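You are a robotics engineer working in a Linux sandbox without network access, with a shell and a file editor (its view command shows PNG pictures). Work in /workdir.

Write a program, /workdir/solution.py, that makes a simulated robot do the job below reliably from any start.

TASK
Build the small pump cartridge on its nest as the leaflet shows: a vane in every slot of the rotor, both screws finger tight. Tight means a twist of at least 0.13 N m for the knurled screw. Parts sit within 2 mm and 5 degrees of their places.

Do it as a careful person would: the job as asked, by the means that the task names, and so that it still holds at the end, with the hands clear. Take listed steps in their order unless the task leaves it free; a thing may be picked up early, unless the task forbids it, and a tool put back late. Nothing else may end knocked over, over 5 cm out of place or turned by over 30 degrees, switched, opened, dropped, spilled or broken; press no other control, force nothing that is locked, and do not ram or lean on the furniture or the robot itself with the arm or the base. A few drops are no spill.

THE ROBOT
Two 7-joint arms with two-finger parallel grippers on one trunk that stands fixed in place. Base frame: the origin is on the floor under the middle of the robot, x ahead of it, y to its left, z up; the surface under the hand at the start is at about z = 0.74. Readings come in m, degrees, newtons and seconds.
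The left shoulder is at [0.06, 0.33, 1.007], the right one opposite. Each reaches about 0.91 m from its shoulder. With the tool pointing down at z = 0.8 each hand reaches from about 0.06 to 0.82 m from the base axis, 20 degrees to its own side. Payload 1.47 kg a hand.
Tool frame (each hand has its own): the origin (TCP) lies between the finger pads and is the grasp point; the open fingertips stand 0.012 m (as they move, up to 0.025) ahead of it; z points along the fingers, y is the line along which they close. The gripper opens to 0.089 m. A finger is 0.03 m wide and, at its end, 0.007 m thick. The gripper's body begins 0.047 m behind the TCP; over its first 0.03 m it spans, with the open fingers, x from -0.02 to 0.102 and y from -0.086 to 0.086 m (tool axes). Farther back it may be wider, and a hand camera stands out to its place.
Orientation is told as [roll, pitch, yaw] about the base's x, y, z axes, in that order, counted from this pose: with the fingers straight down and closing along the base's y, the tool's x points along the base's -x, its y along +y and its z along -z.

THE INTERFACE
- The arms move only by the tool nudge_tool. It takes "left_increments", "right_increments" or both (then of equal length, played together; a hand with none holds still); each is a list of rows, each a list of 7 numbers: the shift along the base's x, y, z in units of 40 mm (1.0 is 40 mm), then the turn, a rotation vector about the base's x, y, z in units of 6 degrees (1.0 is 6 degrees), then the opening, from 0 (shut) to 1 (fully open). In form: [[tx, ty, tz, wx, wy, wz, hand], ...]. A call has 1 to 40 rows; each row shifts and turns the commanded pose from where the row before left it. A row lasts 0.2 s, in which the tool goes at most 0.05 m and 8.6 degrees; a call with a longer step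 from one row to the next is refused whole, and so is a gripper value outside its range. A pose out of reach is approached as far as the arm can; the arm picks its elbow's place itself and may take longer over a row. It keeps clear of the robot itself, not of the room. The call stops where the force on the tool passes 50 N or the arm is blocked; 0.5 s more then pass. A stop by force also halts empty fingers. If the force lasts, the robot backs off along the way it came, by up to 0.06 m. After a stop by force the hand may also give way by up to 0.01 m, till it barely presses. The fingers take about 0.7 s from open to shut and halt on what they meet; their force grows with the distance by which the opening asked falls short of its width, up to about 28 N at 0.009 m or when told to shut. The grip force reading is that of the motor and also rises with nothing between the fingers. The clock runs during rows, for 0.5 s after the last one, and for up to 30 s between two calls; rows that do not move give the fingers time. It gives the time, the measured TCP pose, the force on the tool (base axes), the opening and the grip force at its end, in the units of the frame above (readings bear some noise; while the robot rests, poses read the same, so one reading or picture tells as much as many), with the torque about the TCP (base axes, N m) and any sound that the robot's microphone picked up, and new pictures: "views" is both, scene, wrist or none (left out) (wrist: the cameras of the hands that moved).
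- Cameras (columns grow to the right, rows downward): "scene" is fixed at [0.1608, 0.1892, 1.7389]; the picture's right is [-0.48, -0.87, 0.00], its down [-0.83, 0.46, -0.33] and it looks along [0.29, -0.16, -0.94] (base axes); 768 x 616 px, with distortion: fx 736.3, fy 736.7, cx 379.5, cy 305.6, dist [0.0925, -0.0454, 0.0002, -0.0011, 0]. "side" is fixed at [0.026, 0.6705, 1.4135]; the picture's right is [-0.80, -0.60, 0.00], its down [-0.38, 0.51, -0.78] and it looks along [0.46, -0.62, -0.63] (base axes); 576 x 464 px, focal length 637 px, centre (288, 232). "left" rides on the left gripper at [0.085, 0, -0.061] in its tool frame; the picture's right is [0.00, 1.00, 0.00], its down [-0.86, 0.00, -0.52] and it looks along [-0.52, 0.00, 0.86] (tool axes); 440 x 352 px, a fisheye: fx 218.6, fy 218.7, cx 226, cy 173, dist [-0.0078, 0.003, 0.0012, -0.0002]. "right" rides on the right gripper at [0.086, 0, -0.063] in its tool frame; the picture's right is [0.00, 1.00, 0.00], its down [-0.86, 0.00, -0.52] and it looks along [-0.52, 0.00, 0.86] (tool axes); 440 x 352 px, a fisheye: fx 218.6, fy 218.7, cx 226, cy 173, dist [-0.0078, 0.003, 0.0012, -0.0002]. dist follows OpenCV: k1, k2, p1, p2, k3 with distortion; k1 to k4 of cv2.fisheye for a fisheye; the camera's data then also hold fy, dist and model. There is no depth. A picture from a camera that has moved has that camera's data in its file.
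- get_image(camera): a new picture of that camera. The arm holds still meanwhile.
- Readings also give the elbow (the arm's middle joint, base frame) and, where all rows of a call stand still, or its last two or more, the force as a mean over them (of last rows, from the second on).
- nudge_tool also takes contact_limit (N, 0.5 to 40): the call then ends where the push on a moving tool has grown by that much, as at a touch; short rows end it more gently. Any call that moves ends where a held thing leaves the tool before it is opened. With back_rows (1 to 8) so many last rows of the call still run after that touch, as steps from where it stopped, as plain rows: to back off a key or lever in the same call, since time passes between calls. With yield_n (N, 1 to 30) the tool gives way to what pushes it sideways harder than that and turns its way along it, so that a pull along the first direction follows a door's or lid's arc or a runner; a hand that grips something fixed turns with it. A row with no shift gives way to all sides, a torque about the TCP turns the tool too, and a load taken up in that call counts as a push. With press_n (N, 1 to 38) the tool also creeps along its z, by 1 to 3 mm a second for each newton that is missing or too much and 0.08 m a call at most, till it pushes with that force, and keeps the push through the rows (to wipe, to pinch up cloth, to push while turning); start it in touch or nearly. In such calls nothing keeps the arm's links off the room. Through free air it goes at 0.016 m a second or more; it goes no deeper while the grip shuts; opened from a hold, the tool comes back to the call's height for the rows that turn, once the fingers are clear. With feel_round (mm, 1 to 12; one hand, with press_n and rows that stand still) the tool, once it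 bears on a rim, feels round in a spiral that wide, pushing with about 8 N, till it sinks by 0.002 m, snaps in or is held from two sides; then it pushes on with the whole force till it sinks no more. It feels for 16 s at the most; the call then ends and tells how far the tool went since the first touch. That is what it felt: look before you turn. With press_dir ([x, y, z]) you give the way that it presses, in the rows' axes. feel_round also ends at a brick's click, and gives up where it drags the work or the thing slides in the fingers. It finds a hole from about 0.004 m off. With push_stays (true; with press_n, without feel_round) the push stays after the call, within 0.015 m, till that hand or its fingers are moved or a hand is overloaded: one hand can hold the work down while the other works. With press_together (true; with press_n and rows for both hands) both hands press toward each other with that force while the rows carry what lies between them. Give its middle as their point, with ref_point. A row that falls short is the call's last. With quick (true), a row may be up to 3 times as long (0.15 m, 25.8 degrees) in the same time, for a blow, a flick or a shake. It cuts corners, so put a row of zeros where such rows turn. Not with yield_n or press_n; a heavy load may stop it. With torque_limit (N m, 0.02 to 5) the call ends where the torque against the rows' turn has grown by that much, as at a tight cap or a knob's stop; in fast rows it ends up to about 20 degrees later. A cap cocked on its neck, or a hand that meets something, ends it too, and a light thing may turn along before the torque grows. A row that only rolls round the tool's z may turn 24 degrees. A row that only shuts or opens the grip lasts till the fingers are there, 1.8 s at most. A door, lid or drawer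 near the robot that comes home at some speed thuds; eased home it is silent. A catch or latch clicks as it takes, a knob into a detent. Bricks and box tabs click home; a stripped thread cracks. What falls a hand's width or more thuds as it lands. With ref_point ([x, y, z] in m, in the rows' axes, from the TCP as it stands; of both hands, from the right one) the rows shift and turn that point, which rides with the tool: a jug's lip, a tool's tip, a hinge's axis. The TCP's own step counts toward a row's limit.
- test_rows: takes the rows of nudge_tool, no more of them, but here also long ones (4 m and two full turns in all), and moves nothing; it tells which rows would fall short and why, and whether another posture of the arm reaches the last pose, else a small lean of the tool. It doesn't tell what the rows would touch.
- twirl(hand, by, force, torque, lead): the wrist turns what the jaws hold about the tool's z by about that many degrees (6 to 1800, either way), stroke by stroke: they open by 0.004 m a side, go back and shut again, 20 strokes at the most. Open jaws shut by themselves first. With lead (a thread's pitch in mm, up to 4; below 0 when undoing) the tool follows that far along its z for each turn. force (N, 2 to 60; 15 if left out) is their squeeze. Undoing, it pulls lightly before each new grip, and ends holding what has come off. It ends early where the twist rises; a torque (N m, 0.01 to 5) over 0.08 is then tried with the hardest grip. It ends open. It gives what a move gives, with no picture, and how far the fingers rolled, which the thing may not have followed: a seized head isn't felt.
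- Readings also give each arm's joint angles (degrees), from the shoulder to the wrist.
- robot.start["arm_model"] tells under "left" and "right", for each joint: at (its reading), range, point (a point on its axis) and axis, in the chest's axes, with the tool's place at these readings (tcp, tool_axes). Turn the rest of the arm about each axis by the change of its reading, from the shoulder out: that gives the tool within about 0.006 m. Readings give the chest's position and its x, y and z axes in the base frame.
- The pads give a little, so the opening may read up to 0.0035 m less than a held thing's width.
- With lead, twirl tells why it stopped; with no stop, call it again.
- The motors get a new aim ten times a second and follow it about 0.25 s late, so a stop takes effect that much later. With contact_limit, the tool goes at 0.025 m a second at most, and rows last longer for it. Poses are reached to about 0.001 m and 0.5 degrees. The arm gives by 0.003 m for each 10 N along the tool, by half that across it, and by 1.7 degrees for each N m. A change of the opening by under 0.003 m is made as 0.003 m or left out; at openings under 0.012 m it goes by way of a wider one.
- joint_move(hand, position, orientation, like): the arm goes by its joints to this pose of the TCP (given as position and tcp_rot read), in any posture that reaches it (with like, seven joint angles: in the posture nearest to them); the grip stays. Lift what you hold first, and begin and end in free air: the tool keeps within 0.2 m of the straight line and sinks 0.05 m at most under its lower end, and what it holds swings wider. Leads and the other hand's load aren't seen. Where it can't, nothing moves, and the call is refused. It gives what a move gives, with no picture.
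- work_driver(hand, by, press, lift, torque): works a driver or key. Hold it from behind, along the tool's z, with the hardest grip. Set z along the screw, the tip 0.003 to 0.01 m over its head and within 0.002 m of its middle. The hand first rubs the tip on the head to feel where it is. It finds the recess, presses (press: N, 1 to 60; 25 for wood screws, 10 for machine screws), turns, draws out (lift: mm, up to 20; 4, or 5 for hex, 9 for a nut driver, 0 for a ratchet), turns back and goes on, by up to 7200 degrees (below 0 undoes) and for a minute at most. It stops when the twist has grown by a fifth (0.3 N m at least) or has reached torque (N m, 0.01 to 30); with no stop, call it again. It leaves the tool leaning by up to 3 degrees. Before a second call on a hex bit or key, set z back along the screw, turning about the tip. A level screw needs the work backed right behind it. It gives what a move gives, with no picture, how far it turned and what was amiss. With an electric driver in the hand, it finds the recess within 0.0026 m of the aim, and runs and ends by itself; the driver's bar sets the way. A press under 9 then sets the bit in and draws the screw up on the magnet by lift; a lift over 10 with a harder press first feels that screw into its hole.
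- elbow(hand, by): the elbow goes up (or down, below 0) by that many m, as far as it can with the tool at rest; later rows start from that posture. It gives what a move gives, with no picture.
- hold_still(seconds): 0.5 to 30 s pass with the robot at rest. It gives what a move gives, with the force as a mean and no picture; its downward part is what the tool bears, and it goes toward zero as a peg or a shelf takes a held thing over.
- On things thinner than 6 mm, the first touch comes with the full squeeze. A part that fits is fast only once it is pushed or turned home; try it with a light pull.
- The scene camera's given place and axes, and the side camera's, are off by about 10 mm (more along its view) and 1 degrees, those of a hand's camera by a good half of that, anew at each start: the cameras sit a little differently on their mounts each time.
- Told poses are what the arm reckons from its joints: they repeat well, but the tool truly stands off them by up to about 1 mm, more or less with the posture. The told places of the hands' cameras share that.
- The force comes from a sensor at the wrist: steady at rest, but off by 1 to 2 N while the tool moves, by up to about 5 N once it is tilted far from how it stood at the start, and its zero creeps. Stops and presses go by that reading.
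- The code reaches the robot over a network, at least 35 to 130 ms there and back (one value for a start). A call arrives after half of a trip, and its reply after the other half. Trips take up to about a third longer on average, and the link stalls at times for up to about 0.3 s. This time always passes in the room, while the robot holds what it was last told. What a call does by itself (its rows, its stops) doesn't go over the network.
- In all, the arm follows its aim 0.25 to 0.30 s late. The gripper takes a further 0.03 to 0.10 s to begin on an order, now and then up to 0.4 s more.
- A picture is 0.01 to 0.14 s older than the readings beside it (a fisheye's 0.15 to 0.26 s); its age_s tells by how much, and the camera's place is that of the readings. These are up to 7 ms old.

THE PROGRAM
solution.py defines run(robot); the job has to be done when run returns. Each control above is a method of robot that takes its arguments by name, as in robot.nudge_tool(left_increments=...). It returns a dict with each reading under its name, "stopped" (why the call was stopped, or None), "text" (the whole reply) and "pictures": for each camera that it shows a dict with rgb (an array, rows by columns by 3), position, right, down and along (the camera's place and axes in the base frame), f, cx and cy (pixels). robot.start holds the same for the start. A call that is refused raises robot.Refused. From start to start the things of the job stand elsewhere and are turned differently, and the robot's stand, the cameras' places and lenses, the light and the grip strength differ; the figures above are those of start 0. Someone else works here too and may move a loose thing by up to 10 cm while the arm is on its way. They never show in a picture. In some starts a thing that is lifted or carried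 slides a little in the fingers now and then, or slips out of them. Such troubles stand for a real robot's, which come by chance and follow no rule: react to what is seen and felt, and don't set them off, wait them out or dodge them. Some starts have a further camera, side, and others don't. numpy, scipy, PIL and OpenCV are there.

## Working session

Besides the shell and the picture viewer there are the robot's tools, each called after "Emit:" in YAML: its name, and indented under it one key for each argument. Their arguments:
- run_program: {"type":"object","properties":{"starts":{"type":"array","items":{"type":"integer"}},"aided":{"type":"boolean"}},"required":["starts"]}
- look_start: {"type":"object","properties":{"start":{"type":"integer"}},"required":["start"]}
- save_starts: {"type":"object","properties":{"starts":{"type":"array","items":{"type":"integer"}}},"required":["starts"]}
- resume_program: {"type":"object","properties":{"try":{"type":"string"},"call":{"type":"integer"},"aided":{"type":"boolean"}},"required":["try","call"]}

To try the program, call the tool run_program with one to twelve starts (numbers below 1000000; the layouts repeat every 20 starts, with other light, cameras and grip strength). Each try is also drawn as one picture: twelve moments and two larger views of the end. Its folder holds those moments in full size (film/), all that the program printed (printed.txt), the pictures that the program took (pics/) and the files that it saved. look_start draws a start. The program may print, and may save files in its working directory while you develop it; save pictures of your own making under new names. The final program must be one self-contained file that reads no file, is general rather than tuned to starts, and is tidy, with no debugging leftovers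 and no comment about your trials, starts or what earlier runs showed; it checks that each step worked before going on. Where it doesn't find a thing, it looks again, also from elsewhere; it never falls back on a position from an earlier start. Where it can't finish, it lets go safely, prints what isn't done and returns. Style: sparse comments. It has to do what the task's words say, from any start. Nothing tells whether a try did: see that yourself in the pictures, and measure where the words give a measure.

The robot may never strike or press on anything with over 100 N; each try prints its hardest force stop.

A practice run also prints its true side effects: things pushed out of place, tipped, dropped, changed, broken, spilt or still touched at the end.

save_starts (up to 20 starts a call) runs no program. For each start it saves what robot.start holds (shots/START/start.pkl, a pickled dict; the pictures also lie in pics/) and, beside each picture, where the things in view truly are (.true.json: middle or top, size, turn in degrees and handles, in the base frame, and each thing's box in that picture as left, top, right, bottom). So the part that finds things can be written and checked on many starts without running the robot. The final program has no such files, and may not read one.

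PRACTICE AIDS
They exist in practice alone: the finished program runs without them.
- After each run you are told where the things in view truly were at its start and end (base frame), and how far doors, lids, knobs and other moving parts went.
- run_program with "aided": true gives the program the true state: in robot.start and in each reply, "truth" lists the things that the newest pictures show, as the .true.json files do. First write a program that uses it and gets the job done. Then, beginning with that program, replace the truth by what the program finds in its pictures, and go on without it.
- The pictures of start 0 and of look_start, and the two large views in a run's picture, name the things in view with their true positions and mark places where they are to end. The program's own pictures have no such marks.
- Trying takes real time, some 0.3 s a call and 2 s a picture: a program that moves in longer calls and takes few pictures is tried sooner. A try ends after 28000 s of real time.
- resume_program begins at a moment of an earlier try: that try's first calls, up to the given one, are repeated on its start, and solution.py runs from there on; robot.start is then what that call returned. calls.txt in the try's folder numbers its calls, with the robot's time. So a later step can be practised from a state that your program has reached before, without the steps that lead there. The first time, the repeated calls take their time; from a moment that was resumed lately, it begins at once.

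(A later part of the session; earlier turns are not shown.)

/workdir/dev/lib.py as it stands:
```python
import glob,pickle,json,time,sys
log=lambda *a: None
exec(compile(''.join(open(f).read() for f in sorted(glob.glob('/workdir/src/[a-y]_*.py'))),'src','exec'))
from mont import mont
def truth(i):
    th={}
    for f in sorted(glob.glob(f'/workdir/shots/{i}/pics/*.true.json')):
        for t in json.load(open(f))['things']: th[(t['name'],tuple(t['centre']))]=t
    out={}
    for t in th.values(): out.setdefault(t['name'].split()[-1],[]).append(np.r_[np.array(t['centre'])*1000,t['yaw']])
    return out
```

```bash
cd /workdir && sed -n 1,380p src/e_cell.py
```

```text
# ---------------------------------------------------------------- the cell

TRAYS = {"vane tray": ((38, 88), 13), "pin tray": ((78, 25), 23)}
BENCH_CENTRE, BENCH_REACH = (570, 70), (280, 500)
LEVEL = (0.05, 0.02, 0.02)


def near_yaw(pose, like, period):
    return flat(*pose[:3, 3], yaw_of(like) + wrap(yaw_of(pose) - yaw_of(like), period))


class Cell:
    def __init__(self, robot):
        self.robot = robot
        self.arms = [Arm(robot, "left"), Arm(robot, "right")]
        self.large = [Thing(name) for name in ("nest", "plate", "ring", "rotor", "cover", "vane tray", "pin tray")]
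        self.nest, self.plate, self.ring, self.rotor, self.cover, self.vane_tray, self.pin_tray = self.large
        self.vanes = [Thing("vane", pocket, self.vane_tray) for pocket in VANE_POCKETS]
        self.dowels = [Thing("dowel", pocket, self.pin_tray) for pocket in DOWEL_POCKETS]
        self.screws = [Thing("screw", pocket, self.pin_tray) for pocket in SCREW_POCKETS]
        self.things = self.large + self.vanes + self.dowels + self.screws
        self.active, self.inspected, self.fitted, self.origin, self.area = None, [], [], None, None

    # ------------------------------------------------------------ getting about

    def posts(self, *without):
        return np.array([post for thing in self.things if thing not in without and not thing.lost
                         and thing.parent not in self.arms for post in thing.posts()])

    def park(self, arm):
        arm.swing(flat(arm.shoulder[0] + 190, arm.shoulder[1] + arm.sign * 290, 1000, 180))
        if arm is self.active:
            self.active = None

    def use(self, arm):
        if self.active not in (None, arm):
            self.park(self.active)
        self.active = arm
        if arm.nest is not None:
            self.nest.put(arm.nest)

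    def nearest(self, pose, enough=40):
        """Takes the arm that reaches a pose the better; if both do it well enough, the one at work."""
        self.use(max(self.arms, key=lambda arm: min(arm.slack(pose), enough) + (arm is self.active)))
        return self.active

    def travel(self, arm, goal, opening=None):
        if not arm.load and (arm.twisted() or arm.aim[2, 3] > HIGH + 50):
            arm.swing(goal)
        for _ in range(2):
            if self.cross(arm, goal, opening):
                return
            log("STOP short", arm.miss(goal), arm.joints)
            arm.swing(goal)
        raise Trouble(f"the {arm.side} hand did not get where it was sent")

    def cross(self, arm, goal, opening):
        """Up, across clear of everything, and down."""
        points = hand_points(*sorted((arm.width, opening or arm.width)))[::3]
        if arm.load:
            points = np.vstack([points, apply(arm.load.local, arm.load.kind.hull[::3])])
        posts, pose, height = self.posts(), arm.aim, min(arm.aim[2, 3], goal[2, 3])
        for row in np.array(arm.rows_to([goal], 12)):
            pose = frame(pose[:3, 3] + 40 * row[:3], turn(6 * row[3:6]) @ pose[:3, :3])
            at = apply(pose, points)
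            beside, above = gaps(at, posts)
            lowest = min(above[beside < 22].min(initial=1e3), at[:, 2].min() - TABLE - 26)
            height = max(height, pose[2, 3] + (18 if arm.load else 10) - lowest)
        first, last = (shifted(p, UP * max(0, height - p[2, 3])) for p in (arm.aim, goal))
        rows = arm.rows_to([first, last, goal], 25 if arm.load else 40)
        if opening:
            for row in rows[len(arm.rows_to([first], 40)):]:
                row[6] = opening / OPEN
            arm.opening = opening
        stopped = arm.send(rows + arm.still(3))
        if not stopped and max(arm.miss(goal)) > 2:
            stopped = arm.go(goal, speed=20, rest=3)
        return not stopped and max(arm.miss(goal)) < 2.5

    # ------------------------------------------------------------ looking

    def survey(self):
        view = View(self.robot.get_image(camera="scene")["pictures"]["scene"])
        options = [search_blue(view, *TRAYS[thing.name], BENCH_CENTRE, BENCH_REACH) if thing.name in TRAYS
                   else search(view, thing.kind.shape, BENCH_CENTRE, BENCH_REACH, 1.6, count=4) for thing in self.large]
        best = max((choice for choice in itertools.product(*options)
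                    if all(apart(a[1], b[1]) > 45 for a, b in itertools.combinations(choice, 2))),
                   key=lambda choice: sum(score for score, _ in choice))
        for thing, (_, pose) in zip(self.large, best):
            thing.put(pose)
        self.orient_pin_tray(view)
        log([(t.name, round(s, 2), t.pose[:2, 3].round().tolist(), round(yaw_of(t.pose))) for t, (s, p) in zip(self.large, best)])

    def orient_pin_tray(self, view):
        """The end with the black screw heads is the darker one."""
        def brightness(pose):
            heads = np.vstack([apply(pose @ pocket, arc(4, 70, 8)[:, :3]) for pocket in SCREW_POCKETS])
            return view.sample(view.project(heads)[None]).max(2).mean()
        log("pin tray ends", brightness(self.pin_tray.pose), brightness(self.pin_tray.pose @ flat(yaw=180)))
        self.pin_tray.put(min((self.pin_tray.pose @ flat(yaw=yaw) for yaw in (0, 180)), key=brightness))

    def calibrate(self, arm):
        """Finds how the hand's camera sits on its mount, and the nest, from looks all round it."""
        self.use(arm)
        nest = self.nest.pose
        views, seen = [], []
        for winding, height, back, aside in ((180, 160, 30, 0), (270, 120, 0, 50), (330, 140, 0, -40), (225, 110, 0, -50),
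                                             (130, 110, 10, 50), (80, 120, 60, 0), (35, 130, 0, 0)):
            heading = arm.heading(nest)
            spot = flat(*nest[:2, 3], TABLE + height, heading) @ flat(-back, aside)
            while arm.slack(spot) < 25:
                spot = shifted(spot, -polar(5, heading))
            spot = flat(*spot[:3, 3], arm.heading(spot) + arm.sign * winding)
            if arm.aim[2, 3] > HIGH + 50:
                arm.swing(spot)
            arm.go(spot, rest=3)
            view = arm.look()
            _, guess = max((search(view, NEST, nest[:2, 3], 50, 1.4, TABLE + dz, yaw_of(nest) + np.arange(-8, 9, 2))[0]
                            for dz in range(-28, 29, 4)), key=lambda f: f[0])
            pose, share = fit(view, NEST, guess, (5, 5, 5, 1, 1, 2))
            if share > 0.45:
                views.append(view)
                seen.append(pose)
        if len(views) < 4:
            raise Lost(f"the {arm.side} camera does not find the nest")
        nest = flat(*np.mean([pose[:2, 3] for pose in seen], 0), TABLE, yaw_of(seen[0]))

        def locate(x, k):
            wobble = twist(x[9 + 6 * k:15 + 6 * k]) if len(x) > 9 else np.eye(4)
            return inverse(views[k].hand @ wobble @ arm.mount @ twist(x[:6])) @ nest @ flat(x[6], x[7], 0, x[8])

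        def misfit(x):
            return np.concatenate([0.02 * x[:6]] + [untwist(inverse(locate(x, k)) @ inverse(view.pose) @ pose)
                                                    for k, (view, pose) in enumerate(zip(views, seen))])

        start = np.r_[least_squares(misfit, np.zeros(9), loss="soft_l1").x, np.zeros(6 * len(views))]
        x, share = refine([(view, NEST, lambda x, k=k: locate(x, k)) for k, view in enumerate(views)],
                          [30] * 3 + [3] * 3 + [30, 30, 10] + ([0.5] * 3 + [0.12] * 3) * len(views), (3, 2, 1.5, 1.5), start)
        arm.mount = arm.mount @ twist(x[:6])
        arm.nest = nest @ flat(x[6], x[7], 0, x[8])
        correction = arm.nest[:3, 3] - self.nest.pose[:3, 3]
        for thing in self.large:
            thing.put(shifted(thing.pose, correction))
        self.nest.put(arm.nest)
        self.area = np.sort([thing.pose[:2, 3] for thing in self.large], 0)[[0, -1]]
        log("mount", x[:6], "nest", untwist(self.nest.pose)[[0, 1, 5]], round(share, 2), x[9:].reshape(-1, 6).std(0))

    def set_up(self):
        for last in (False, True):
            for arm in self.arms:
                self.park(arm)
            try:
                self.survey()
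                for arm in self.arms[::-1]:
                    self.calibrate(arm)
                return
            except Lost:
                if last:
                    raise

    def measure(self, view, thing, leeway=1.0, turning=2.0):
        """Corrects the pose of a thing that is about where it is thought to be."""
        radii = (2, 1.5, 1.5) if leeway < 1 else (3, 2, 1.5, 1.5) if leeway < 2 else (4, 3, 2, 1.5, 1.5)
        pose, share = fit(view, thing.kind.shape, thing.pose, (leeway, leeway, *LEVEL, turning), radii)
        log("measure", thing.name, round(share, 2), untwist(inverse(thing.pose) @ pose)[[0, 1, 5]], untwist(inverse(self.nest.pose) @ pose)[[0, 1, 5]] if thing in self.fitted else "")
        if share > 0.45:
            thing.put(near_yaw(shifted(pose, UP * (thing.pose[2, 3] - pose[2, 3])), pose, 360), thing.parent)
        return share > 0.45

    def locate(self, view, thing, reach, centre=None):
        """Finds a large thing that stands on the bench."""
        centre, shape = thing.pose[:2, 3] if centre is None else centre, thing.kind.shape
        guesses = (search_blue(view, *TRAYS[thing.name], centre, reach, count=1) if thing.name in TRAYS
                   else search(view, shape, centre, reach, 1.0 if reach < 60 else 1.3, count=3))
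        fits = [fit(view, shape, guess, (3, 3, *LEVEL, 3)) for _, guess in guesses
                if all(apart(guess, other.pose) > 30 for other in self.large if other is not thing)]
        pose, share = max(fits, key=lambda f: f[1], default=(thing.pose, 0))
        pose = near_yaw(shifted(pose, UP * (TABLE - pose[2, 3])), thing.pose, shape.period)
        log("locate", thing.name, [round(g[0], 2) for g in guesses], [round(f[1], 2) for f in fits], untwist(inverse(thing.pose) @ pose)[[0, 1, 5]])
        if share > 0.5:
            thing.put(pose)
        return share > 0.5

    def overlook(self, pose, winding=180, height=140, beyond=45):
        """A look from above with a hand's camera."""
        arm = self.nearest(pose)
        heading = arm.heading(pose)
        spot = flat(*pose[:2, 3], TABLE + height, heading + arm.sign * winding) @ flat(beyond)
        while arm.slack(spot) < 20:
            spot = shifted(spot, -polar(5, heading))
        self.travel(arm, spot, OPEN)
        return arm.look()

    def inspect(self, thing):
        """Looks for a large thing round its last place, from several sides if need be."""
        places = [(thing.pose, winding) for winding in (180, 90, 270)]
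        if thing.name in TRAYS:
            places += [(flat(*place), 180) for place in self.grid(200, (0, 60))]
        for place, winding in places:
            if self.locate(self.overlook(place, winding), thing, 130, place[:2, 3]):
                self.inspected.append(thing)
                return
        raise (Stuck if thing.name in TRAYS else Lost)(f"the {thing.name} is not to be seen")

    def on_bench(self, part):
        return part in self.large and part.pose[2, 3] < TABLE + 1 and lean_of(part.pose) < 1

    def spot(self, view, part):
        """A last look at a part before it is gripped."""
        if self.on_bench(part):
            return self.locate(view, part, 40)
        if part.parent:
            found = self.measure(view, part.parent, 3, 3)
            self.measure(view, part, 0.7 if found else 0.01)
            return found
        view.posts = self.posts(part)
        pose, score = fit_loose([view], part.kind.outline, part.pose, (1.5, 1.5, 0.02, 0.02, 0.02, 3))
        log("spot", round(score, 2), untwist(pose @ inverse(part.pose))[5].round(1), apply(pose, part.kind.outline.middle) - apply(part.pose, part.kind.outline.middle))
        if score > 0.45:
            part.put(pose)
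        return True

    def slot_brightness(self, slot):
        """The inside of a slot against the ring, seen from across the rotor, where an empty one is black."""
        arm, way = self.nearest(shifted(slot, UP * 80), 25), bearing(slot[:3, 3] - self.rotor.pose[:3, 3])
        eye = flat(*slot[:2, 3], TABLE + 120, way) @ flat(-80)
        self.travel(arm, next(hand for hand in (eye @ flat(yaw=yaw) @ flat(*-arm.mount[:2, 3]) for yaw in (0, 30, -30, 55, -55))
                              if arm.reaches(hand, -math.inf)), OPEN)
        view = arm.look()
        self.measure(view, self.rotor)
        inside = flat(*self.rotor.pose[:3, 3], way + wrap(yaw_of(self.rotor.pose) - way, 36))
        inside, ring = (np.median(view.sample(view.project(apply(inside, points))[None]).mean(2))
                        for points in (block((19.5, 25), (-0.4, 0.4), (24, 24), (6, 2, 1)), arc(37, 24, 20, span=(-50, 50))[:, :3]))
        log("slot", round(float(inside)), round(float(ring)), round(float(inside / ring), 2))
        return inside / ring

    def in_hand(self, view, part):
        if part not in self.large:
            return
        local = inverse(view.pose) @ view.hand @ flat(*part.local[:3, 3] + UP * part.kind.height / 2)
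        rest = flat(z=-part.kind.height / 2) @ frame(rotation=part.local[:3, :3])
        sights = [(view, part.kind.shape, lambda x: local @ twist(x) @ rest)]
        x, share = max((refine(sights, (0.04, 1, 4, 0.3, 2, 3), (4, 3, 2, 1.5, 1.5), (0, 0, -drop, 0, 0, 0))
                        for drop in (0, 3, 6, 9, 12)), key=lambda f: f[1])
        if share > 0.4:
            part.local = inverse(view.hand) @ view.pose @ local @ twist(x) @ rest
        log("held", part.name, round(share, 2), x, "y", part.local[1, 3].round(2))

    # ------------------------------------------------------------ handling

    def seats(self, part):
        """The free places for a part."""
        yaw = yaw_of(self.plate.local)
        if part is self.plate:
            return [Seat(self.nest, flat(0, 0, PLATE_TOP - 21.1, half), 45) for half in (0, 180)]
        if part is self.ring:
            return [Seat(self.nest, flat(0, 0, PLATE_TOP, yaw + half), 44) for half in (0, 180)]
        if part is self.cover:
            return [Seat(self.nest, flat(0, 0, RING_TOP, yaw + half), 20) for half in (0, 180)]
        if part is self.rotor:
            return [Seat(self.nest, flat(0, 0, PLATE_TOP, slot), 24, TABLE + RING_TOP) for slot in range(0, 360, 36)]
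        if part.name == "vane":
            seats = [Seat(self.rotor, flat(*polar(VANE_CIRCLE, slot), slot + half), 24, TABLE + RING_TOP)
                     for slot in range(0, 360, 36) for half in (0, 180)]
        else:
            host, angles, z, entry = ((self.plate, DOWEL_ANGLES, 12.1, 9) if part.name == "dowel"
                                      else (self.cover, SCREW_ANGLES, -24, 36))
            seats = [Seat(host, flat(*polar(HOLE_CIRCLE, angle)[:2], z, spin), entry)
                     for angle in angles for spin in range(0, 360, 30)]
        return [seat for seat in seats
                if all(apart(seat.pose, other.pose) > 6 for other in self.fitted if other.name == part.name)]

    def pockets(self, part):
        """The free pockets for a part in its tray."""
        tray, places = {"vane": (self.vane_tray, VANE_POCKETS), "dowel": (self.pin_tray, DOWEL_POCKETS),
                        "screw": (self.pin_tray, SCREW_POCKETS)}.get(part.name, (None, []))
        return [Seat(tray, place, tray.kind.height - 5) for place in places
                if all(apart(other.local, place) > 6 for other in self.things if other.parent is tray and other is not part)]

    def grid(self, step, margin):
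        """Places all over the part of the bench where the things were set out."""
        spans = (self.area + np.outer((-1, 1), margin)).T
        return block(*spans, (TABLE, TABLE), [int(np.ptp(span) / step) + 2 for span in spans] + [1])

    def spots(self, part, count=4):
        """Roomy places on the bench, near a part and well within reach."""
        arm = max(self.arms, key=lambda arm: arm.slack(flat(*part.pose[:3, 3])))
        places = np.array([place for place in self.grid(45, (-25, 70)) if arm.slack(flat(*place + UP * 120)) > 35
                           and np.hypot(*(place - arm.shoulder)[:2]) > 330])
        room = gaps(places, self.posts(part))[0].min(1)
        merit = np.minimum(room, 130) - 0.15 * np.hypot(*(places - part.pose[:3, 3]).T[:2])
        return arm, [places[k] for k in np.argsort(-merit) if room[k] > sum(part.kind.bodies[0][2:5]) + 35][:count]

    def stands(self, part):
        return [Seat(None, flat(*place, yaw), 0) for place in self.spots(part)[1] for yaw in range(0, 360, 30)]

    def berths(self, part):
        """Places for a part as it lies, turned so that the hand has room to upend it."""
        arm, places = self.spots(part, 12)
        points, seats = hand_points(10, 40), []
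        for place, side in itertools.product(places, (90, -90)):
            way = arm.heading(flat(*place)) + side
            hand = low_hand(place + UP * 4, polar(1, way), 10)
            if arm.reaches(hand) and self.room(apply(hand, points), self.posts(part)) > 10:
                seats += [Seat(None, resting(part.kind, turn(UP * (way + half - bearing(part.pose[:3, 2])))
                                             @ part.pose[:3, :3], *place[:2], TABLE), 0)
                          for half in ((0,) if part.name == "screw" else (0, 180))]
        return seats[:8]

    def ways(self, part):
        """Grasps and the places that they can serve: first its seat, then steps on the way there."""
        lean = lean_of(part.pose)
        if self.on_bench(part) or part not in self.large and lean < 10:
            yield upright_grasps(part), self.seats(part)
        if part in self.large:
            yield upright_grasps(part), self.stands(part)
        elif not part.parent:
            if abs(lean - 88) < 10:
                yield upending_grasps(part), self.stands(part) if part.name == "vane" else self.seats(part)
            yield lifting_grasps(part), self.berths(part)

    def room(self, points, posts):
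        """The clearance of a hand from things, and from the leaflet that leans behind them."""
        return min(clearance(points, posts), self.area[1, 0] + 90 - (points[:, 0] - 0.45 * (points[:, 2] - TABLE)).max())

    def plan(self, part):
        """The best arm, grasp and seat for a part."""
        posts, shapes = self.posts(part), functools.cache(hand_points)
        for grasps, seats in self.ways(part):
            best = (math.inf, None)
            for grasp in sorted(grasps, key=lambda grasp: grasp.cost):
                if grasp.cost > best[0] - 3:
                    break
                pick, points = grasp.part @ grasp.hand, shapes(grasp.width, grasp.opening)
                arms = [arm for arm in self.arms if arm.reaches(pick) and arm.reaches(shifted(pick, UP * 80), 4)]
                room = self.room(apply(pick, points), posts) if arms else 0
                if room < 1:
                    continue
                cost = grasp.cost + 40 / room + sum(8 for miss in part.misses if np.abs(miss - pick).max() < 2)
                for seat in seats:
                    place = seat.pose @ grasp.hand
                    place = shifted(place, UP * max(0, seat.floor + 2 - lowest_finger(place, grasp.width)))
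                    able = [arm for arm in arms if arm.reaches(place) and arm.reaches(shifted(place, UP * 60), 4)]
                    if not able or cost > best[0]:
                        continue
                    space = self.room(apply(place, points), posts)
                    for arm in able if space > 1 else ():
                        total = (cost + 20 / space + 60 / min(arm.slack(pick), arm.slack(place))
                                 + 2 * (arm is not self.active) + abs(arm.winding(pick) - arm.winding(place)) / 120)
                        if seat.host is self.rotor:
                            total += self.slot_span(seat.pose)[1] - RING_BORE[1]
                        if total < best[0]:
                            best = (total, (arm, grasp, seat))
                            log_note = (arm.side, round(float(total), 1), 'w', grasp.width, 'lean', round(lean_of(pick)), round(lean_of(place)), 'room', round(float(room), 1), round(float(space), 1), 'wind', round(arm.winding(pick)), round(arm.winding(place)), seat.host and seat.host.name, seat.pose[:2, 3].round().tolist())
            if best[1]:
                log("plan", part.name, log_note)
                return best[1]
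        raise Stuck(f"no hand can bring the {part.name} to its place")

    def slot_span(self, pose):
        """From the rotor's middle through a vane's place: the direction, and how far it is to the ring."""
        way = polar(1, bearing(pose[:3, 3] - self.rotor.pose[:3, 3]))
        bore = inverse(self.ring.pose @ flat(yaw=135))
        start, step = apply(bore, self.rotor.pose[:3, 3])[:2] / RING_BORE, (bore[:3, :3] @ way)[:2] / RING_BORE
        return way, max(np.roots([step @ step, 2 * start @ step, start @ start - 1]).real)

    def pick(self, part):
        kind = part.kind
        if part.parent and part.parent not in self.inspected:
            self.inspect(part.parent)
        for _ in range(4):
            arm, grasp, seat = self.plan(part)
            self.use(arm)
            part.put(grasp.part, part.parent)
            goal = part.pose @ grasp.hand
            way = part.pose[:3, 2] if part in self.large else UP
            depth = (part.hull @ way).max() - apply(goal, (0, 0, -fingertip(grasp.width))) @ way
            depth = max(depth, part.hull[:, 2].max() - lowest_finger(goal, grasp.width))
```

```bash
cd /workdir && sed -n 381,720p src/e_cell.py
```

```text
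            self.travel(arm, shifted(goal, way * (depth + 25)), grasp.opening)
            if not self.spot(arm.look(), part):
                self.inspect(part.parent or part)
                continue
            change = untwist(inverse(grasp.part) @ part.pose)
            if np.linalg.norm(change[:3]) < 6 and np.linalg.norm(change[3:]) < 6:
                break
        else:
            raise Lost(f"the {part.name} is not where it was seen")
        goal = part.pose @ grasp.hand
        part.misses.append(goal)
        over = shifted(goal, way * (depth + 5))
        arm.go(over, speed=15, rest=1)
        if grasp.opening - grasp.width < 8:
            arm.settle(over, 0.5)
        on_floor = lowest_finger(goal, grasp.width) < part.hull[:, 2].min() + 1
        if not arm.push(shifted(goal, -UP * 2 * on_floor), 1.5 if on_floor else 3, 4):
            if arm.pose[2, 3] > goal[2, 3] + (1.8 if on_floor else 2.5):
                raise Lost(f"the fingers met something at the {part.name}")
            if on_floor:
                log("floor", arm.pose[2, 3] - goal[2, 3], arm.force)
                arm.go(shifted(arm.pose, UP * 0.5), speed=2)
                goal = shifted(goal, UP * (arm.aim[2, 3] - goal[2, 3]))
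        arm.grip(0, 2)
        log("grip", round(arm.width, 1), arm.force, untwist(inverse(goal) @ arm.pose))
        if not max(grasp.width - 3.5, 2) < arm.width < grasp.width + 2:
            arm.grip(grasp.opening)
            raise Lost(f"the {part.name} is not in the fingers")
        part.misses.pop()
        self.origin = Seat(part.parent, part.local, part.parent.kind.height - 5 if part.parent else 0)
        part.local, part.parent = twist(untwist(inverse(arm.pose) @ goal) * (1, 0, 1, 0, 1, 0)) @ inverse(grasp.hand), arm
        arm.load, arm.grasped, arm.gape = part, arm.width, grasp.opening
        arm.rise(self.origin.entry + 12, 6, 2)
        if part in self.large:
            self.in_hand(arm.look(), part)
        return arm, seat

    def mouth(self, view, part, seat):
        """Where a part has to be aimed, going by a fresh look at what takes it."""
        if seat.host not in (None, self.nest):
            self.measure(view, seat.host)
        pose = seat.pose
        if seat.floor > TABLE:
            self.measure(view, self.ring)
            if part is self.rotor:
                return flat(*self.ring.pose[:2, 3], pose[2, 3], yaw_of(pose))
            way, span = self.slot_span(pose)
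            return shifted(pose, way * (min((SLOT_ROOT + span) / 2, VANE_CIRCLE + 0.8) - VANE_CIRCLE))
        return pose

    def gauge(self, arm, part, seat):
        """Touches the flat beside a hole, to learn how far the part hangs out of the fingers."""
        beside = shifted(seat.pose, UP * seat.entry + 0.3 * (seat.host.pose - seat.pose)[:3, 3] * (1, 1, 0))
        arm.go(shifted(beside, UP * 14) @ inverse(part.local), speed=10)
        arm.push(shifted(beside, -UP * 4) @ inverse(part.local), 1.5, 4)
        log("gauge", part.pose[2, 3] - beside[2, 3])
        part.put(shifted(part.pose, UP * (beside[2, 3] - 0.3 - part.pose[2, 3])), arm)
        arm.rise(6)

    def insert(self, arm, part, seat):
        """Brings a held part into its seat, as deep as the fingers can go."""
        def hand(pose, height):
            return shifted(pose, UP * height) @ inverse(part.local)

        self.travel(arm, hand(seat.pose, seat.entry + 14))
        for attempt in range(4):
            view = arm.look()
            self.in_hand(view, part)
            mouth = self.mouth(view, part, seat)
            if seat.host is self.plate:
                self.gauge(arm, part, seat)
            depth = max(seat.floor + 1 - lowest_finger(hand(mouth, 0), arm.width), 0)
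            end = hand(mouth, depth or 3)[2, 3]
            leeway = 12 if part.name == "screw" or seat.host in (None, self.pin_tray) else 2.5
            over = hand(mouth, seat.entry + 2)
            if arm.push(over, 3, 4):
                arm.settle(over)
            log("over", untwist(inverse(mouth) @ part.pose)[[0, 1, 2, 5]], arm.force)
            if part is self.rotor and arm.push(hand(mouth, seat.entry - 2), 1, 9):
                mouth = seat.pose
            if arm.push(hand(mouth, max(seat.entry - 5, depth or 3)), 1, 9):
                arm.lower(end, 2, 8)
            log("down", attempt, untwist(inverse(mouth) @ part.pose)[[0, 1, 2, 5]], arm.force)
            if attempt and arm.pose[2, 3] > end + leeway:
                arm.feel(2 + attempt)
                log("felt", untwist(inverse(mouth) @ part.pose)[[0, 1, 2, 5]], arm.force)
            if arm.pose[2, 3] < end + leeway:
                break
            arm.rise(hand(mouth, seat.entry + 14)[2, 3] - arm.pose[2, 3], 6, 0)
            arm.go(hand(seat.pose, seat.entry + 14), speed=6, rest=3)
        else:
            raise Stuck(f"the {part.name} does not go in")
        if seat.host is self.rotor:
            self.root_vane(arm, part)
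        elif seat.host is self.nest and part is not self.rotor and not attempt:
            arm.settle(hand(seat.pose, part.pose[2, 3] - seat.pose[2, 3]))
        if not depth:
            arm.lower(hand(mouth, -2)[2, 3], 1.5, 5)
        log("seated", untwist(inverse(seat.pose) @ part.pose)[[0, 1, 2, 5]], arm.force)

    def root_vane(self, arm, vane):
        """Turns the rotor true by the vane, and slides the vane to the root of its slot."""
        middle = flat(*self.rotor.pose[:2, 3])
        way = self.slot_span(vane.pose)[0]
        error = wrap(bearing(way) - yaw_of(self.nest.pose), 36)
        if abs(error) > 1.5:
            steps = [middle @ flat(yaw=-error * share) @ inverse(middle) for share in (0.25, 0.5, 0.75, 1)]
            arm.go(*[step @ arm.aim for step in steps], speed=1.5, contact_limit=8)
            self.rotor.put(middle @ flat(yaw=-wrap(yaw_of(self.rotor.local), 36)) @ inverse(middle) @ self.rotor.pose, self.nest)
            log("turned", error, arm.force)
            way = self.slot_span(vane.pose)[0]
        if self.slot_span(vane.pose)[1] > VANE_CIRCLE + 7:
            log("root from", apart(vane.pose, self.rotor.pose), "camera outside" if arm.pose[:3, 0] @ way < 0 else "camera inside")
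            arm.go(shifted(arm.aim, -5 * way), speed=0.7, contact_limit=3)
            log("root at", apart(vane.pose, self.rotor.pose), arm.force @ way)

    def tamp(self, arm):
        """Presses on the rotor with the fingers shut, and tells whether all under them is flush with it."""
        arm.grip(0)
        arm.lower(arm.pose[2, 3] - lowest_finger(arm.pose, 0) + TABLE + RING_TOP - 2, 1.5, 10)
        return lowest_finger(arm.pose, 0) < TABLE + RING_TOP + 2

    def release(self, arm, part, seat):
        arm.load = None
        arm.grip(arm.gape, 2)
        part.local, part.parent = seat.local, seat.host
        depth = part.hull[:, 2].max() - lowest_finger(arm.pose, arm.width)
        if seat.floor > TABLE:
            depth = part.kind.height - part.kind.tip
            arm.grip(0)
            if arm.width > 2:
                log("stuck", arm.width)
                arm.grip(arm.gape)
                arm.rise(depth + 8)
                if not self.tamp(arm):
                    raise Lost(f"the {part.name} sticks out")
            arm.opening = arm.gape
        arm.rise(depth + 25, 10, 3)

    def verify(self, arm, part):
        if part.name in ("vane", "screw"):
            return
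        view, seat = arm.look(), part.pose
        if part is self.rotor:
            part.put(search(view, ROTOR, seat[:2, 3], 1, 0.7, seat[2, 3], yaw_of(seat) + np.arange(-18, 18, 2))[0][1], self.nest)
        if not self.measure(view, part) and part in self.large or apart(part.pose, seat) > 2.5:
            raise Lost(f"the {part.name} does not sit right")
        if part.name == "dowel":
            self.measure(view, self.plate)

    def advance(self, part):
        """Takes a part to its seat, or a step on the way there."""
        arm, seat = self.pick(part)
        try:
            self.insert(arm, part, seat)
        except Stuck as trouble:
            log("TROUBLE", trouble)
            seat = self.origin
            self.insert(arm, part, seat)
        self.release(arm, part, seat)
        if seat.host is None:
            part.lost = True
        elif seat is not self.origin:
            self.fitted.append(part)
            self.verify(arm, part)
        log("truth", told_truth(self.robot, part.pose))

    def lose(self, part):
        """Lets go of what may be left in the fingers, and backs off."""
        arm = self.active
        if arm.load:
            arm.load = None
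            arm.grip(arm.gape, 8)
        part.put(part.pose)
        part.lost = True
        if part in self.fitted:
            self.fitted.remove(part)

    def build(self, part):
        for _ in range(12):
            try:
                if part.lost:
                    self.hunt(part)
                if part not in self.fitted:
                    self.advance(part)
                if part in self.fitted:
                    return
            except Lost as trouble:
                log("TROUBLE", trouble)
                self.lose(part)
        raise Stuck(f"the {part.name} could not be fitted")

    def build_all(self, parts):
        """Fits parts of a kind; one that cannot be got at waits until the others are out of the way."""
        waiting, failures = [part for part in parts if part not in self.fitted], 0
        while waiting:
            part = waiting.pop(0)
            try:
                self.build(part)
                failures = 0
            except Stuck as trouble:
                log("TROUBLE postponed", trouble)
                waiting.append(part)
                failures += 1
                if failures >= len(waiting) or self.active.load:
                    raise

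    def tighten(self, screw):
        """Runs a screw down until it is tight; the height of its head tells that it has gone all the way."""
        arm = self.nearest(shifted(screw.pose, UP * 100), 25)

        def hand(tip):
            return flat(*screw.pose[:2, 3], TABLE + tip + fingertip(0), arm.heading(screw.pose) + 180)

        def twirl(by):
            self.travel(arm, hand(SCREW_TOP + 16), screw.kind.opening)
            if not arm.push(hand(SCREW_TOP - 8.5), 3, 4):
                raise Trouble("the fingers met something at a screw")
            stopped = arm.twirl(by, TIGHT)
            log("twirl", arm.reply["fingers rolled"], stopped)
            arm.grip(screw.kind.opening)
            arm.rise(22, 10)
            return stopped or ""

        for _ in range(3):
            tight = any("torque asked" in twirl(1080) for _ in range(4))
            self.travel(arm, hand(SCREW_TOP + 14), 0.001)
            arm.go(hand(SCREW_TOP - 5), speed=1, contact_limit=3)
            head = arm.pose[2, 3] - fingertip(0) - TABLE
            log("head top", head)
            arm.rise(12)
            if tight and abs(head - SCREW_TOP) < 1.5:
                return
            if tight:
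                twirl(-540)
        raise Trouble("a screw does not get tight")

    # ------------------------------------------------------------ parts that have fallen

    def recognise(self, views, part, centre, reach):
        """The poses that a part may have near a place, each with its score and its seat if it is in one."""
        kind, shape, posts = part.kind, part.kind.outline, self.posts()
        for view in views:
            view.posts = posts
        stack = Stack(views, centre[:2, 3], reach, 1.5 if part in self.large else 1.0)
        heights = ground(stack.grid.reshape(-1, 3), posts).reshape(stack.grid.shape[:2]).round(1)
        level, leaning = RESTS.get(part.name, DISC_RESTS)
        guesses = []
        for height in np.unique(heights):
            top = cv2.erode((heights == height).astype(np.uint8), np.ones((int(9 / stack.step),) * 2))
            for rest in level + leaning if top.any() else ():
                overhang = 7 if rest in level else 7 + max(shape.radius, kind.height / 2)
                allowed = cv2.dilate(top, np.ones((2 * int(overhang / stack.step) + 1,) * 2)) > 0
                period = shape.period if not any(rest) else 180 if 90 in rest else 360
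                poses = stack.search(shape, resting(kind, turn(rest), 0, 0, height), period, allowed,
                                     *((3, 24) if rest in level and part not in self.large else (8, 8)))
                guesses += [(*fit_loose(views, shape, pose, HELD, (2.5,)), rest in level) for pose in poses
                            if part in self.large or np.maximum(*gaps(apply(pose, kind.hull), posts)).min() > -4]
        found = []
        for guess, _, is_level in sorted(guesses, key=lambda guess: -guess[1])[:30]:
            if part in self.large and not is_level:
                guess = fit_loose(views, shape, guess, FREE)[0]
                guess = max((guess @ flat(yaw=spin) for spin in range(0, shape.period, 4)),
                            key=lambda pose: evidence(views, shape, pose))
            for (spread, credit), slide in itertools.product(((FREE, 0.9), (HELD, 1.0))[:1 + is_level],
                                                             (-2.5, 2.5) if part.name == "dowel" else (0,)):
                pose, score = fit_loose(views, shape, guess @ flat(z=slide), spread)
                if part in self.large or can_rest(apply(pose, kind.hull), posts):
                    found.append((credit * score, pose, None))
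        seats = [] if part.name == "vane" else self.seats(part)
        for seat in self.pockets(part) + seats[::1 if part in self.large else 12]:
            if apart(seat.pose, centre) < 1.4 * reach:
                spins = range(-18, 18, 6) if part is self.rotor else (0,)
                pose, score = max((fit_loose(views, shape, seat.pose @ flat(yaw=spin), (0.7, 0.7, *LEVEL, 2))
                                   for spin in spins), key=lambda f: f[1])
                found.append((1.1 * score, pose, seat))
        return sorted(found, key=lambda f: -f[0])

    def look_for(self, part, centre, reach, windings):
        centre = flat(*np.clip(centre[:2, 3], *(self.area + ((-40, -150), (10, 150)))), TABLE)
        if self.active and self.active.winding(self.active.pose) > 180:
            windings = windings[::-1]
        views = [self.overlook(centre, winding, 125, 10) for winding in windings]
        for thing in self.large[1:]:
            if self.on_bench(thing) and not thing.lost and apart(thing.pose, centre) < reach + thing.kind.shape.radius:
                self.locate(min(views, key=lambda view: np.linalg.norm(view.project(thing.pose[:3, 3]) - (view.centre - (0, 70)))),
                            thing, 30)
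        found = self.recognise(views, part, centre, reach)
        log("look_for", centre[:2, 3], [(round(s, 2), (apply(p, part.kind.outline.middle) - UP * TABLE).round().tolist(), round(lean_of(p)), bool(t)) for s, p, t in found[:3]])
        return found

    def slot_taken(self, vane):
        """The slot into which a vane has fallen by itself, if it has."""
        seat = min(self.seats(vane), key=lambda seat: apart(seat.pose, vane.pose))
        if apart(seat.pose, vane.pose) > 20 or self.slot_brightness(seat.pose) < 0.2:
            return None
        arm, way = self.active, bearing(seat.pose[:3, 3] - self.rotor.pose[:3, 3])
        self.travel(arm, min((pads(*self.rotor.pose[:3, 3] + polar(12, way) + UP * 40, way + side, 0, 0) for side in (90, -90)),
                             key=lambda hand: abs(arm.winding(hand) - 180)), 0.001)
        flush = self.tamp(arm)
        log("slot taken", flush, lowest_finger(arm.pose, 0) - TABLE)
        arm.rise(30, 10)
        return seat if flush else None

    def sighting(self, part, centre):
        """The pose of a part near a place and its seat if it is in one; what is doubtful gets a closer look."""
        middle = frame(part.kind.outline.middle)
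        found, doubts = self.look_for(part, centre, 125, (45, 135, 225, 315)), []
        if not found or found[0][0] < 0.6:
            if part.name == "vane" and apart(centre, part.pose) < 20 and (seat := self.slot_taken(part)):
                return seat.pose, seat
            for score, pose, _ in found:
                if score > 0.3 and all(apart(pose @ middle, other) > 15 for other in doubts):
                    doubts.append(pose @ middle)
            found = [f for doubt in doubts[:3] for f in self.look_for(part, doubt, 30, (30, 100, 180, 260, 330))]
        score, pose, seat = max(found, key=lambda f: f[0], default=(0, None, None))
        return (pose, seat) if score > 0.42 else None

    def hunt(self, part):
        """Finds a part round the place where it was last, or else anywhere on the bench."""
        last = part.pose @ frame(part.kind.outline.middle)
        for centre in [last] + sorted((flat(*place) for place in self.grid(200, (0, 60))), key=lambda pose: apart(pose, last)):
            if found := self.sighting(part, centre):
                break
        else:
            raise Stuck(f"the {part.name} is nowhere to be seen")
        pose, seat = found
        part.put(pose, seat and seat.host)
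        part.put(max(end_for_end(part), key=lambda pose: pose[2, 2]), part.parent)
        part.lost = False
        if seat and seat.host.name not in TRAYS:
            self.fitted.append(part)
        log("found", [(t["centre"], t["yaw"], t["tilt"]) for t in self.robot.last.get("truth", []) if part.name in t["name"] and np.hypot(*(1000 * np.array(t["centre"][:2]) - apply(part.pose, part.kind.outline.middle)[:2])) < 12])
```

```bash
cd /workdir && cat dev/harness.py dev/r1.py dev/r2.py dev/x8.py; cat dev/logs.py
```

```text
# ==== dev harness
import pickle as _pk, traceback as _tb, time as _tm, base64 as _b64, zlib as _zl
class _Log:
    def __init__(s, r):
        s._r = r; s.start = r.start; s.Refused = r.Refused; s.log = [('start', {}, s._pack(r.start))]; s.last = r.start; s.states = {}
    def _pack(s, rep):
        out = dict(rep)
        out['pictures'] = {c: {**p, 'rgb': cv2.imencode('.png', np.asarray(p['rgb']))[1].tobytes()} for c, p in (rep.get('pictures') or {}).items()}
        return out
    def __getattr__(s, name):
        f = getattr(s._r, name)
        def call(**kw):
            rep = f(**kw)
            s.last = rep
            s.log.append((name, kw, s._pack(rep)))
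            if rep.get('stopped') and 'as was asked' not in rep['stopped'] and 'sank' not in rep['stopped']: log('   STOP', rep['stopped'])
            return rep
        return call
def told_truth(r, pose):
    ts = [t for t in (r.last.get('truth') or []) if np.hypot(*(1000 * np.array(t['centre'][:2]) - pose[:2, 3])) < 8]
    return [(t['name'].split()[-1], t['centre'], t['yaw'], t['tilt']) for t in ts]
class _P(_pk.Pickler):
    def persistent_id(s, o):
        if isinstance(o, _Log): return 'robot'
        if isinstance(o, Kind): return 'kind:' + o.name
        if isinstance(o, type) and o.__name__ in ('Cell', 'Arm', 'Thing', 'Seat'): return 'class:' + o.__name__
        if isinstance(o, dict) and 'text' in o: return 'reply'
    def reducer_override(s, o):
        if type(o).__name__ in ('Cell', 'Arm', 'Thing', 'Seat'): return object.__new__, (type(o),), o.__dict__
        return NotImplemented
def snapshot(cell):
    import io; f = io.BytesIO(); _P(f).dump(cell); return f.getvalue()
def restore(robot, blob):
    import io
    class U(_pk.Unpickler):
        def persistent_load(s, i):
            return robot if i == 'robot' else robot.start if i == 'reply' else KINDS[i[5:]] if i.startswith('kind:') else globals()[i[6:]]
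    return U(io.BytesIO(blob)).load()
def resumed(robot):
    c = restore(robot, _zl.decompress(_b64.b64decode(STATE)))
    for t in c.things: t.__dict__.setdefault('lost', False); t.__dict__.setdefault('misses', [])
    for a in c.arms: a.__dict__.setdefault('gape', 14); a.__dict__.setdefault('joints', np.array(robot.start.get(a.side + '_joint angles', [0] * 7), float))
    if not hasattr(c, 'area'): c.area = AREA
    return c
_lines = []; _robot = None
def log(*a):
    import io; f = io.StringIO(); print(f'{(len(_robot.log) - 1 + globals().get("CALL0", 0)) if _robot else 0:4d}', *a, file=f); _lines.append(f.getvalue())
def _checkpoint(name):
    f = getattr(Cell, name)
    def g(self, *a, **k):
        _robot.states[len(_robot.log) - 1 + globals().get("CALL0", 0)] = snapshot(self); log('#', name, *[getattr(x, 'name', '') for x in a], 't', _robot.last.get('time'))
        return f(self, *a, **k)
    setattr(Cell, name, g)
for _n in ('advance', 'hunt', 'tighten'):
    if hasattr(Cell, _n): _checkpoint(_n)
_run = run
def run(robot):
    global _robot
    r = _robot = _Log(robot); t0 = _tm.time(); np.set_printoptions(suppress=True, linewidth=200, precision=2)
    try: _run(r)
    except Exception: log(_tb.format_exc()); print(_tb.format_exc()[-600:])
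    finally:
        _pk.dump(r.log, open('log.pkl', 'wb')); _pk.dump(r.states, open('states.pkl', 'wb')); open('log.txt', 'w').write(''.join(_lines))
        print(''.join(l[:110].rstrip() + '\n' for l in _lines if 'TROUBLE' in l or 'STOP' in l and 'twist' not in l)[-700:], 'real', round(_tm.time() - t0), 'cpu', round(_tm.process_time()))

def run(robot):
    c = resumed(robot)
    part = c.active.load or next(p for p in c.things if p.pose[2, 3] > TABLE + 60 and p not in c.fitted and p.name == 'vane')
    c.lose(part)
    c.build(part)
    c.filled_slots()
    c.park(c.active)

def run(robot):
    c = resumed(robot)
    part = [p for p in c.things if p.parent is None and p.pose[2, 3] > 100 and p not in c.large][0]
    c.advance(part)
    c.build(part)
    c.filled_slots()
    c.park(c.active)

_build_all = Cell.build_all
def _ba(self, parts):
    if parts is self.vanes:
        for k in (0, 72, 180): self.slot_brightness(self.rotor.pose @ flat(*polar(VANE_CIRCLE, k)))
    _build_all(self, parts)
    if parts is self.vanes:
        for k in range(0, 360, 72): self.slot_brightness(self.rotor.pose @ flat(*polar(VANE_CIRCLE, k)))
Cell.build_all = _ba
from lib import *
np.set_printoptions(suppress=True, linewidth=200, precision=2)
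def load(run):
    L=pickle.load(open(f'/workdir/runs/{run}/log.pkl','rb'))
    return L
def pic(rep,c):
    p=dict(rep['pictures'][c]); p['rgb']=cv2.imdecode(np.frombuffer(p['rgb'],np.uint8),1); return p
def pose_of(rep,side):
    return frame(1000*np.array(rep[side+'_position']),Rotation.from_euler('xyz',rep[side+'_tcp_rot'],degrees=True).as_matrix())
import re
def mounts(run,L):
    out={}; nests={}
    for line in open(next(f for f in (f'/workdir/runs/{run}/log.txt',f'/workdir/runs/{run}/printed.txt') if glob.glob(f))):
        m=re.match(r'\s*(\d+) mount \[(.*?)\] nest \[(.*?)\]',line)
        if m:
            side=L[int(m[1])][1]['camera']; x=np.array(m[2].split(),float)
            out[side]=inverse(pose_of(L[0][2],side))@View(pic(L[0][2],side)).told@twist(x); n=np.array(m[3].split(),float); nests[side]=flat(n[0],n[1],TABLE,n[2])
    return out,nests
def view_at(L,i,M):
    side=L[i][1]['camera']; j=i
    while side+'_position' not in L[j][2]: j-=1
    h=pose_of(L[j][2],side); v=View(pic(L[i][2],side),h@M[side]); v.hand=h; v.side=side; v.width=1000*L[j][2][side+'_gripper_width']; v.reply=L[j][2]
    for box in hand_boxes(v.width): v.mask(apply(h,block(*box)),1)
    v.mask(apply(h,block((-40,40),(-50,50),(46,55),(2,5,2))))
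    return v
def draw(v,shape,pose,scale=3,colour=(0,255,0),im=None):
    if im is None: im=cv2.resize(np.clip(v.rgb[...,::-1],0,255).astype(np.uint8),None,fx=scale,fy=scale,interpolation=cv2.INTER_CUBIC)
    e=shape.seen_from(apply(inverse(pose),v.pose[:3,3])); p=v.project(apply(pose,e[:,:3])); p=p[v.shows(p)]
    for q in (p+0.5)*scale-0.5: cv2.circle(im,(int(round(q[0])),int(round(q[1]))),1,colour,-1)
    return im
import io
def restore(blob):
    class U(pickle.Unpickler):
        def persistent_load(s, i):
            return None if i in('robot','reply') else KINDS[i[5:]] if i.startswith('kind:') else globals()[i[6:]]
    return U(io.BytesIO(blob)).load()
def states(run): return pickle.load(open(f'/workdir/runs/{run}/states.pkl','rb'))
```

```bash
cd /workdir && for d in runs/013_* runs/014_* runs/015_* runs/018_*; do echo "$d: $(grep -c TROUBLE $d/log.txt 2>/dev/null) $(grep TROUBLE $d/log.txt 2>/dev/null | head -6 | cut -c1-60 | tr '\n' '|')"; done | cut -c1-330
```

```text
runs/013_start1: 2  207 TROUBLE the vane slipped out of the fingers| 217 TROUBLE gave up a vane fell|
runs/013_start10: 0 
runs/013_start11: 0 
runs/013_start12: 3   40 TROUBLE the plate slipped out of the fingers| 248 TROUBLE the vane slipped out of the fingers| 258 TROUBLE gave up a vane fell|
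runs/013_start13: 0 
runs/013_start2: 4  226 TROUBLE the vane slipped out of the fingers| 236 TROUBLE gave up a vane fell| 294 TROUBLE the vane slipped out of the fingers| 304 TROUBLE gave up a vane fell|
runs/013_start3: 3  121 TROUBLE the ring slipped out of the fingers| 288 TROUBLE the vane slipped out of the fingers| 298 TROUBLE gave up a vane fell|
runs/013_start4: 5  195 TROUBLE the vane slipped out of the fingers| 205 TROUBLE gave up a vane fell| 213 TROUBLE the right hand did not get where it was sent| 230 TROUBLE the vane slipped out of the fingers| 237 TROUBLE gave up the right hand did not get where it was|
runs/013_start5: 0 
runs/013_start6: 2  197 TROUBLE the vane slipped out of the fingers| 207 TROUBLE gave up a vane fell|
runs/013_start8: 0 
runs/013_start9: 0 
runs/014_start16: 1   44 TROUBLE the plate slipped out of the fingers|
runs/014_start17: 0 
runs/014_start18: 1  117 TROUBLE the ring slipped out of the fingers|
runs/014_start19: 0 
runs/014_start20: 0 
runs/014_start21: 0 
runs/014_start22: 0 
runs/014_start23: 0 
runs/014_start24: 0 
runs/014_start25: 0 
runs/015_start12: 1  120 TROUBLE the ring slipped out of the fingers|
runs/015_start16: 4  175 TROUBLE the vane slipped out of the fingers| 184 TROUBLE gave up a vane fell| 315 TROUBLE the vane slipped out of the fingers| 324 TROUBLE gave up a vane fell|
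runs/015_start17: 0 
runs/015_start18: 2  164 TROUBLE the vane slipped out of the fingers| 173 TROUBLE gave up a vane fell|
runs/015_start19: 0 
runs/015_start20: 6  167 TROUBLE the vane slipped out of the fingers| 176 TROUBLE gave up a vane fell| 196 TROUBLE the vane slipped out of the fingers| 205 TROUBLE gave up a vane fell| 268 TROUBLE the vane slipped out of the fingers| 279 TROUBLE gave up a vane fell|
runs/015_start21: 0 
runs/015_start22: 0 
runs/015_start23: 0 
runs/015_start24: 6  202 TROUBLE the vane slipped out of the fingers| 211 TROUBLE gave up a vane fell| 217 TROUBLE the vane slipped out of the fingers| 226 TROUBLE gave up a vane fell| 335 TROUBLE the vane slipped out of the fingers| 344 TROUBLE gave up a vane fell|
runs/015_start25: 2   59 TROUBLE the plate slipped out of the fingers|  67 TROUBLE gave up the plate is not to be seen|
runs/015_start3: 4  179 TROUBLE the vane slipped out of the fingers| 188 TROUBLE gave up a vane fell| 305 TROUBLE the vane slipped out of the fingers| 314 TROUBLE gave up a vane fell|
runs/018_start1: 2  170 TROUBLE the vane slipped out of the fingers| 263 TROUBLE the vane slipped out of the fingers|
runs/018_start12: 2   64 TROUBLE the dowel slipped out of the fingers| 612 TROUBLE the cover slipped out of the fingers|
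runs/018_start16: 1  303 TROUBLE the vane slipped out of the fingers|
runs/018_start18: 4  261 TROUBLE the vane slipped out of the fingers| 270 TROUBLE postponed no hand can bring the vane to its pla| 338 TROUBLE postponed no hand can bring the vane to its pla| 338 TROUBLE stopped no hand can bring the vane to its place|
runs/018_start2: 3  417 TROUBLE the screw slipped out of the fingers| 426 TROUBLE postponed no hand can bring the screw to its pl| 426 TROUBLE stopped no hand can bring the screw to its plac|
runs/018_start20: 1  218 TROUBLE the vane slipped out of the fingers|
runs/018_start24: 1  379 TROUBLE the cover slipped out of the fingers|
runs/018_start25: 2  141 TROUBLE the rotor slipped out of the fingers| 307 TROUBLE the vane slipped out of the fingers|
runs/018_start3: 5  185 TROUBLE the vane slipped out of the fingers| 322 TROUBLE the vane slipped out of the fingers| 337 TROUBLE the vane is not in the fingers| 388 TROUBLE the vane is not in the fingers| 476 TROUBLE the vane slipped out of the fingers|
runs/018_start4: 0 
runs/018_start6: 1  179 TROUBLE the vane slipped out of the fingers|
runs/018_start7: 6  244 TROUBLE the vane slipped out of the fingers| 477 TROUBLE the screw does not go in| 497 TROUBLE the screw is not in the fingers| 505 TROUBLE postponed no hand can bring the screw to its pl| 525 TROUBLE postponed no hand can bring the screw to its pl| 525 TROUBLE stopped no hand can bring the screw to its p
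```

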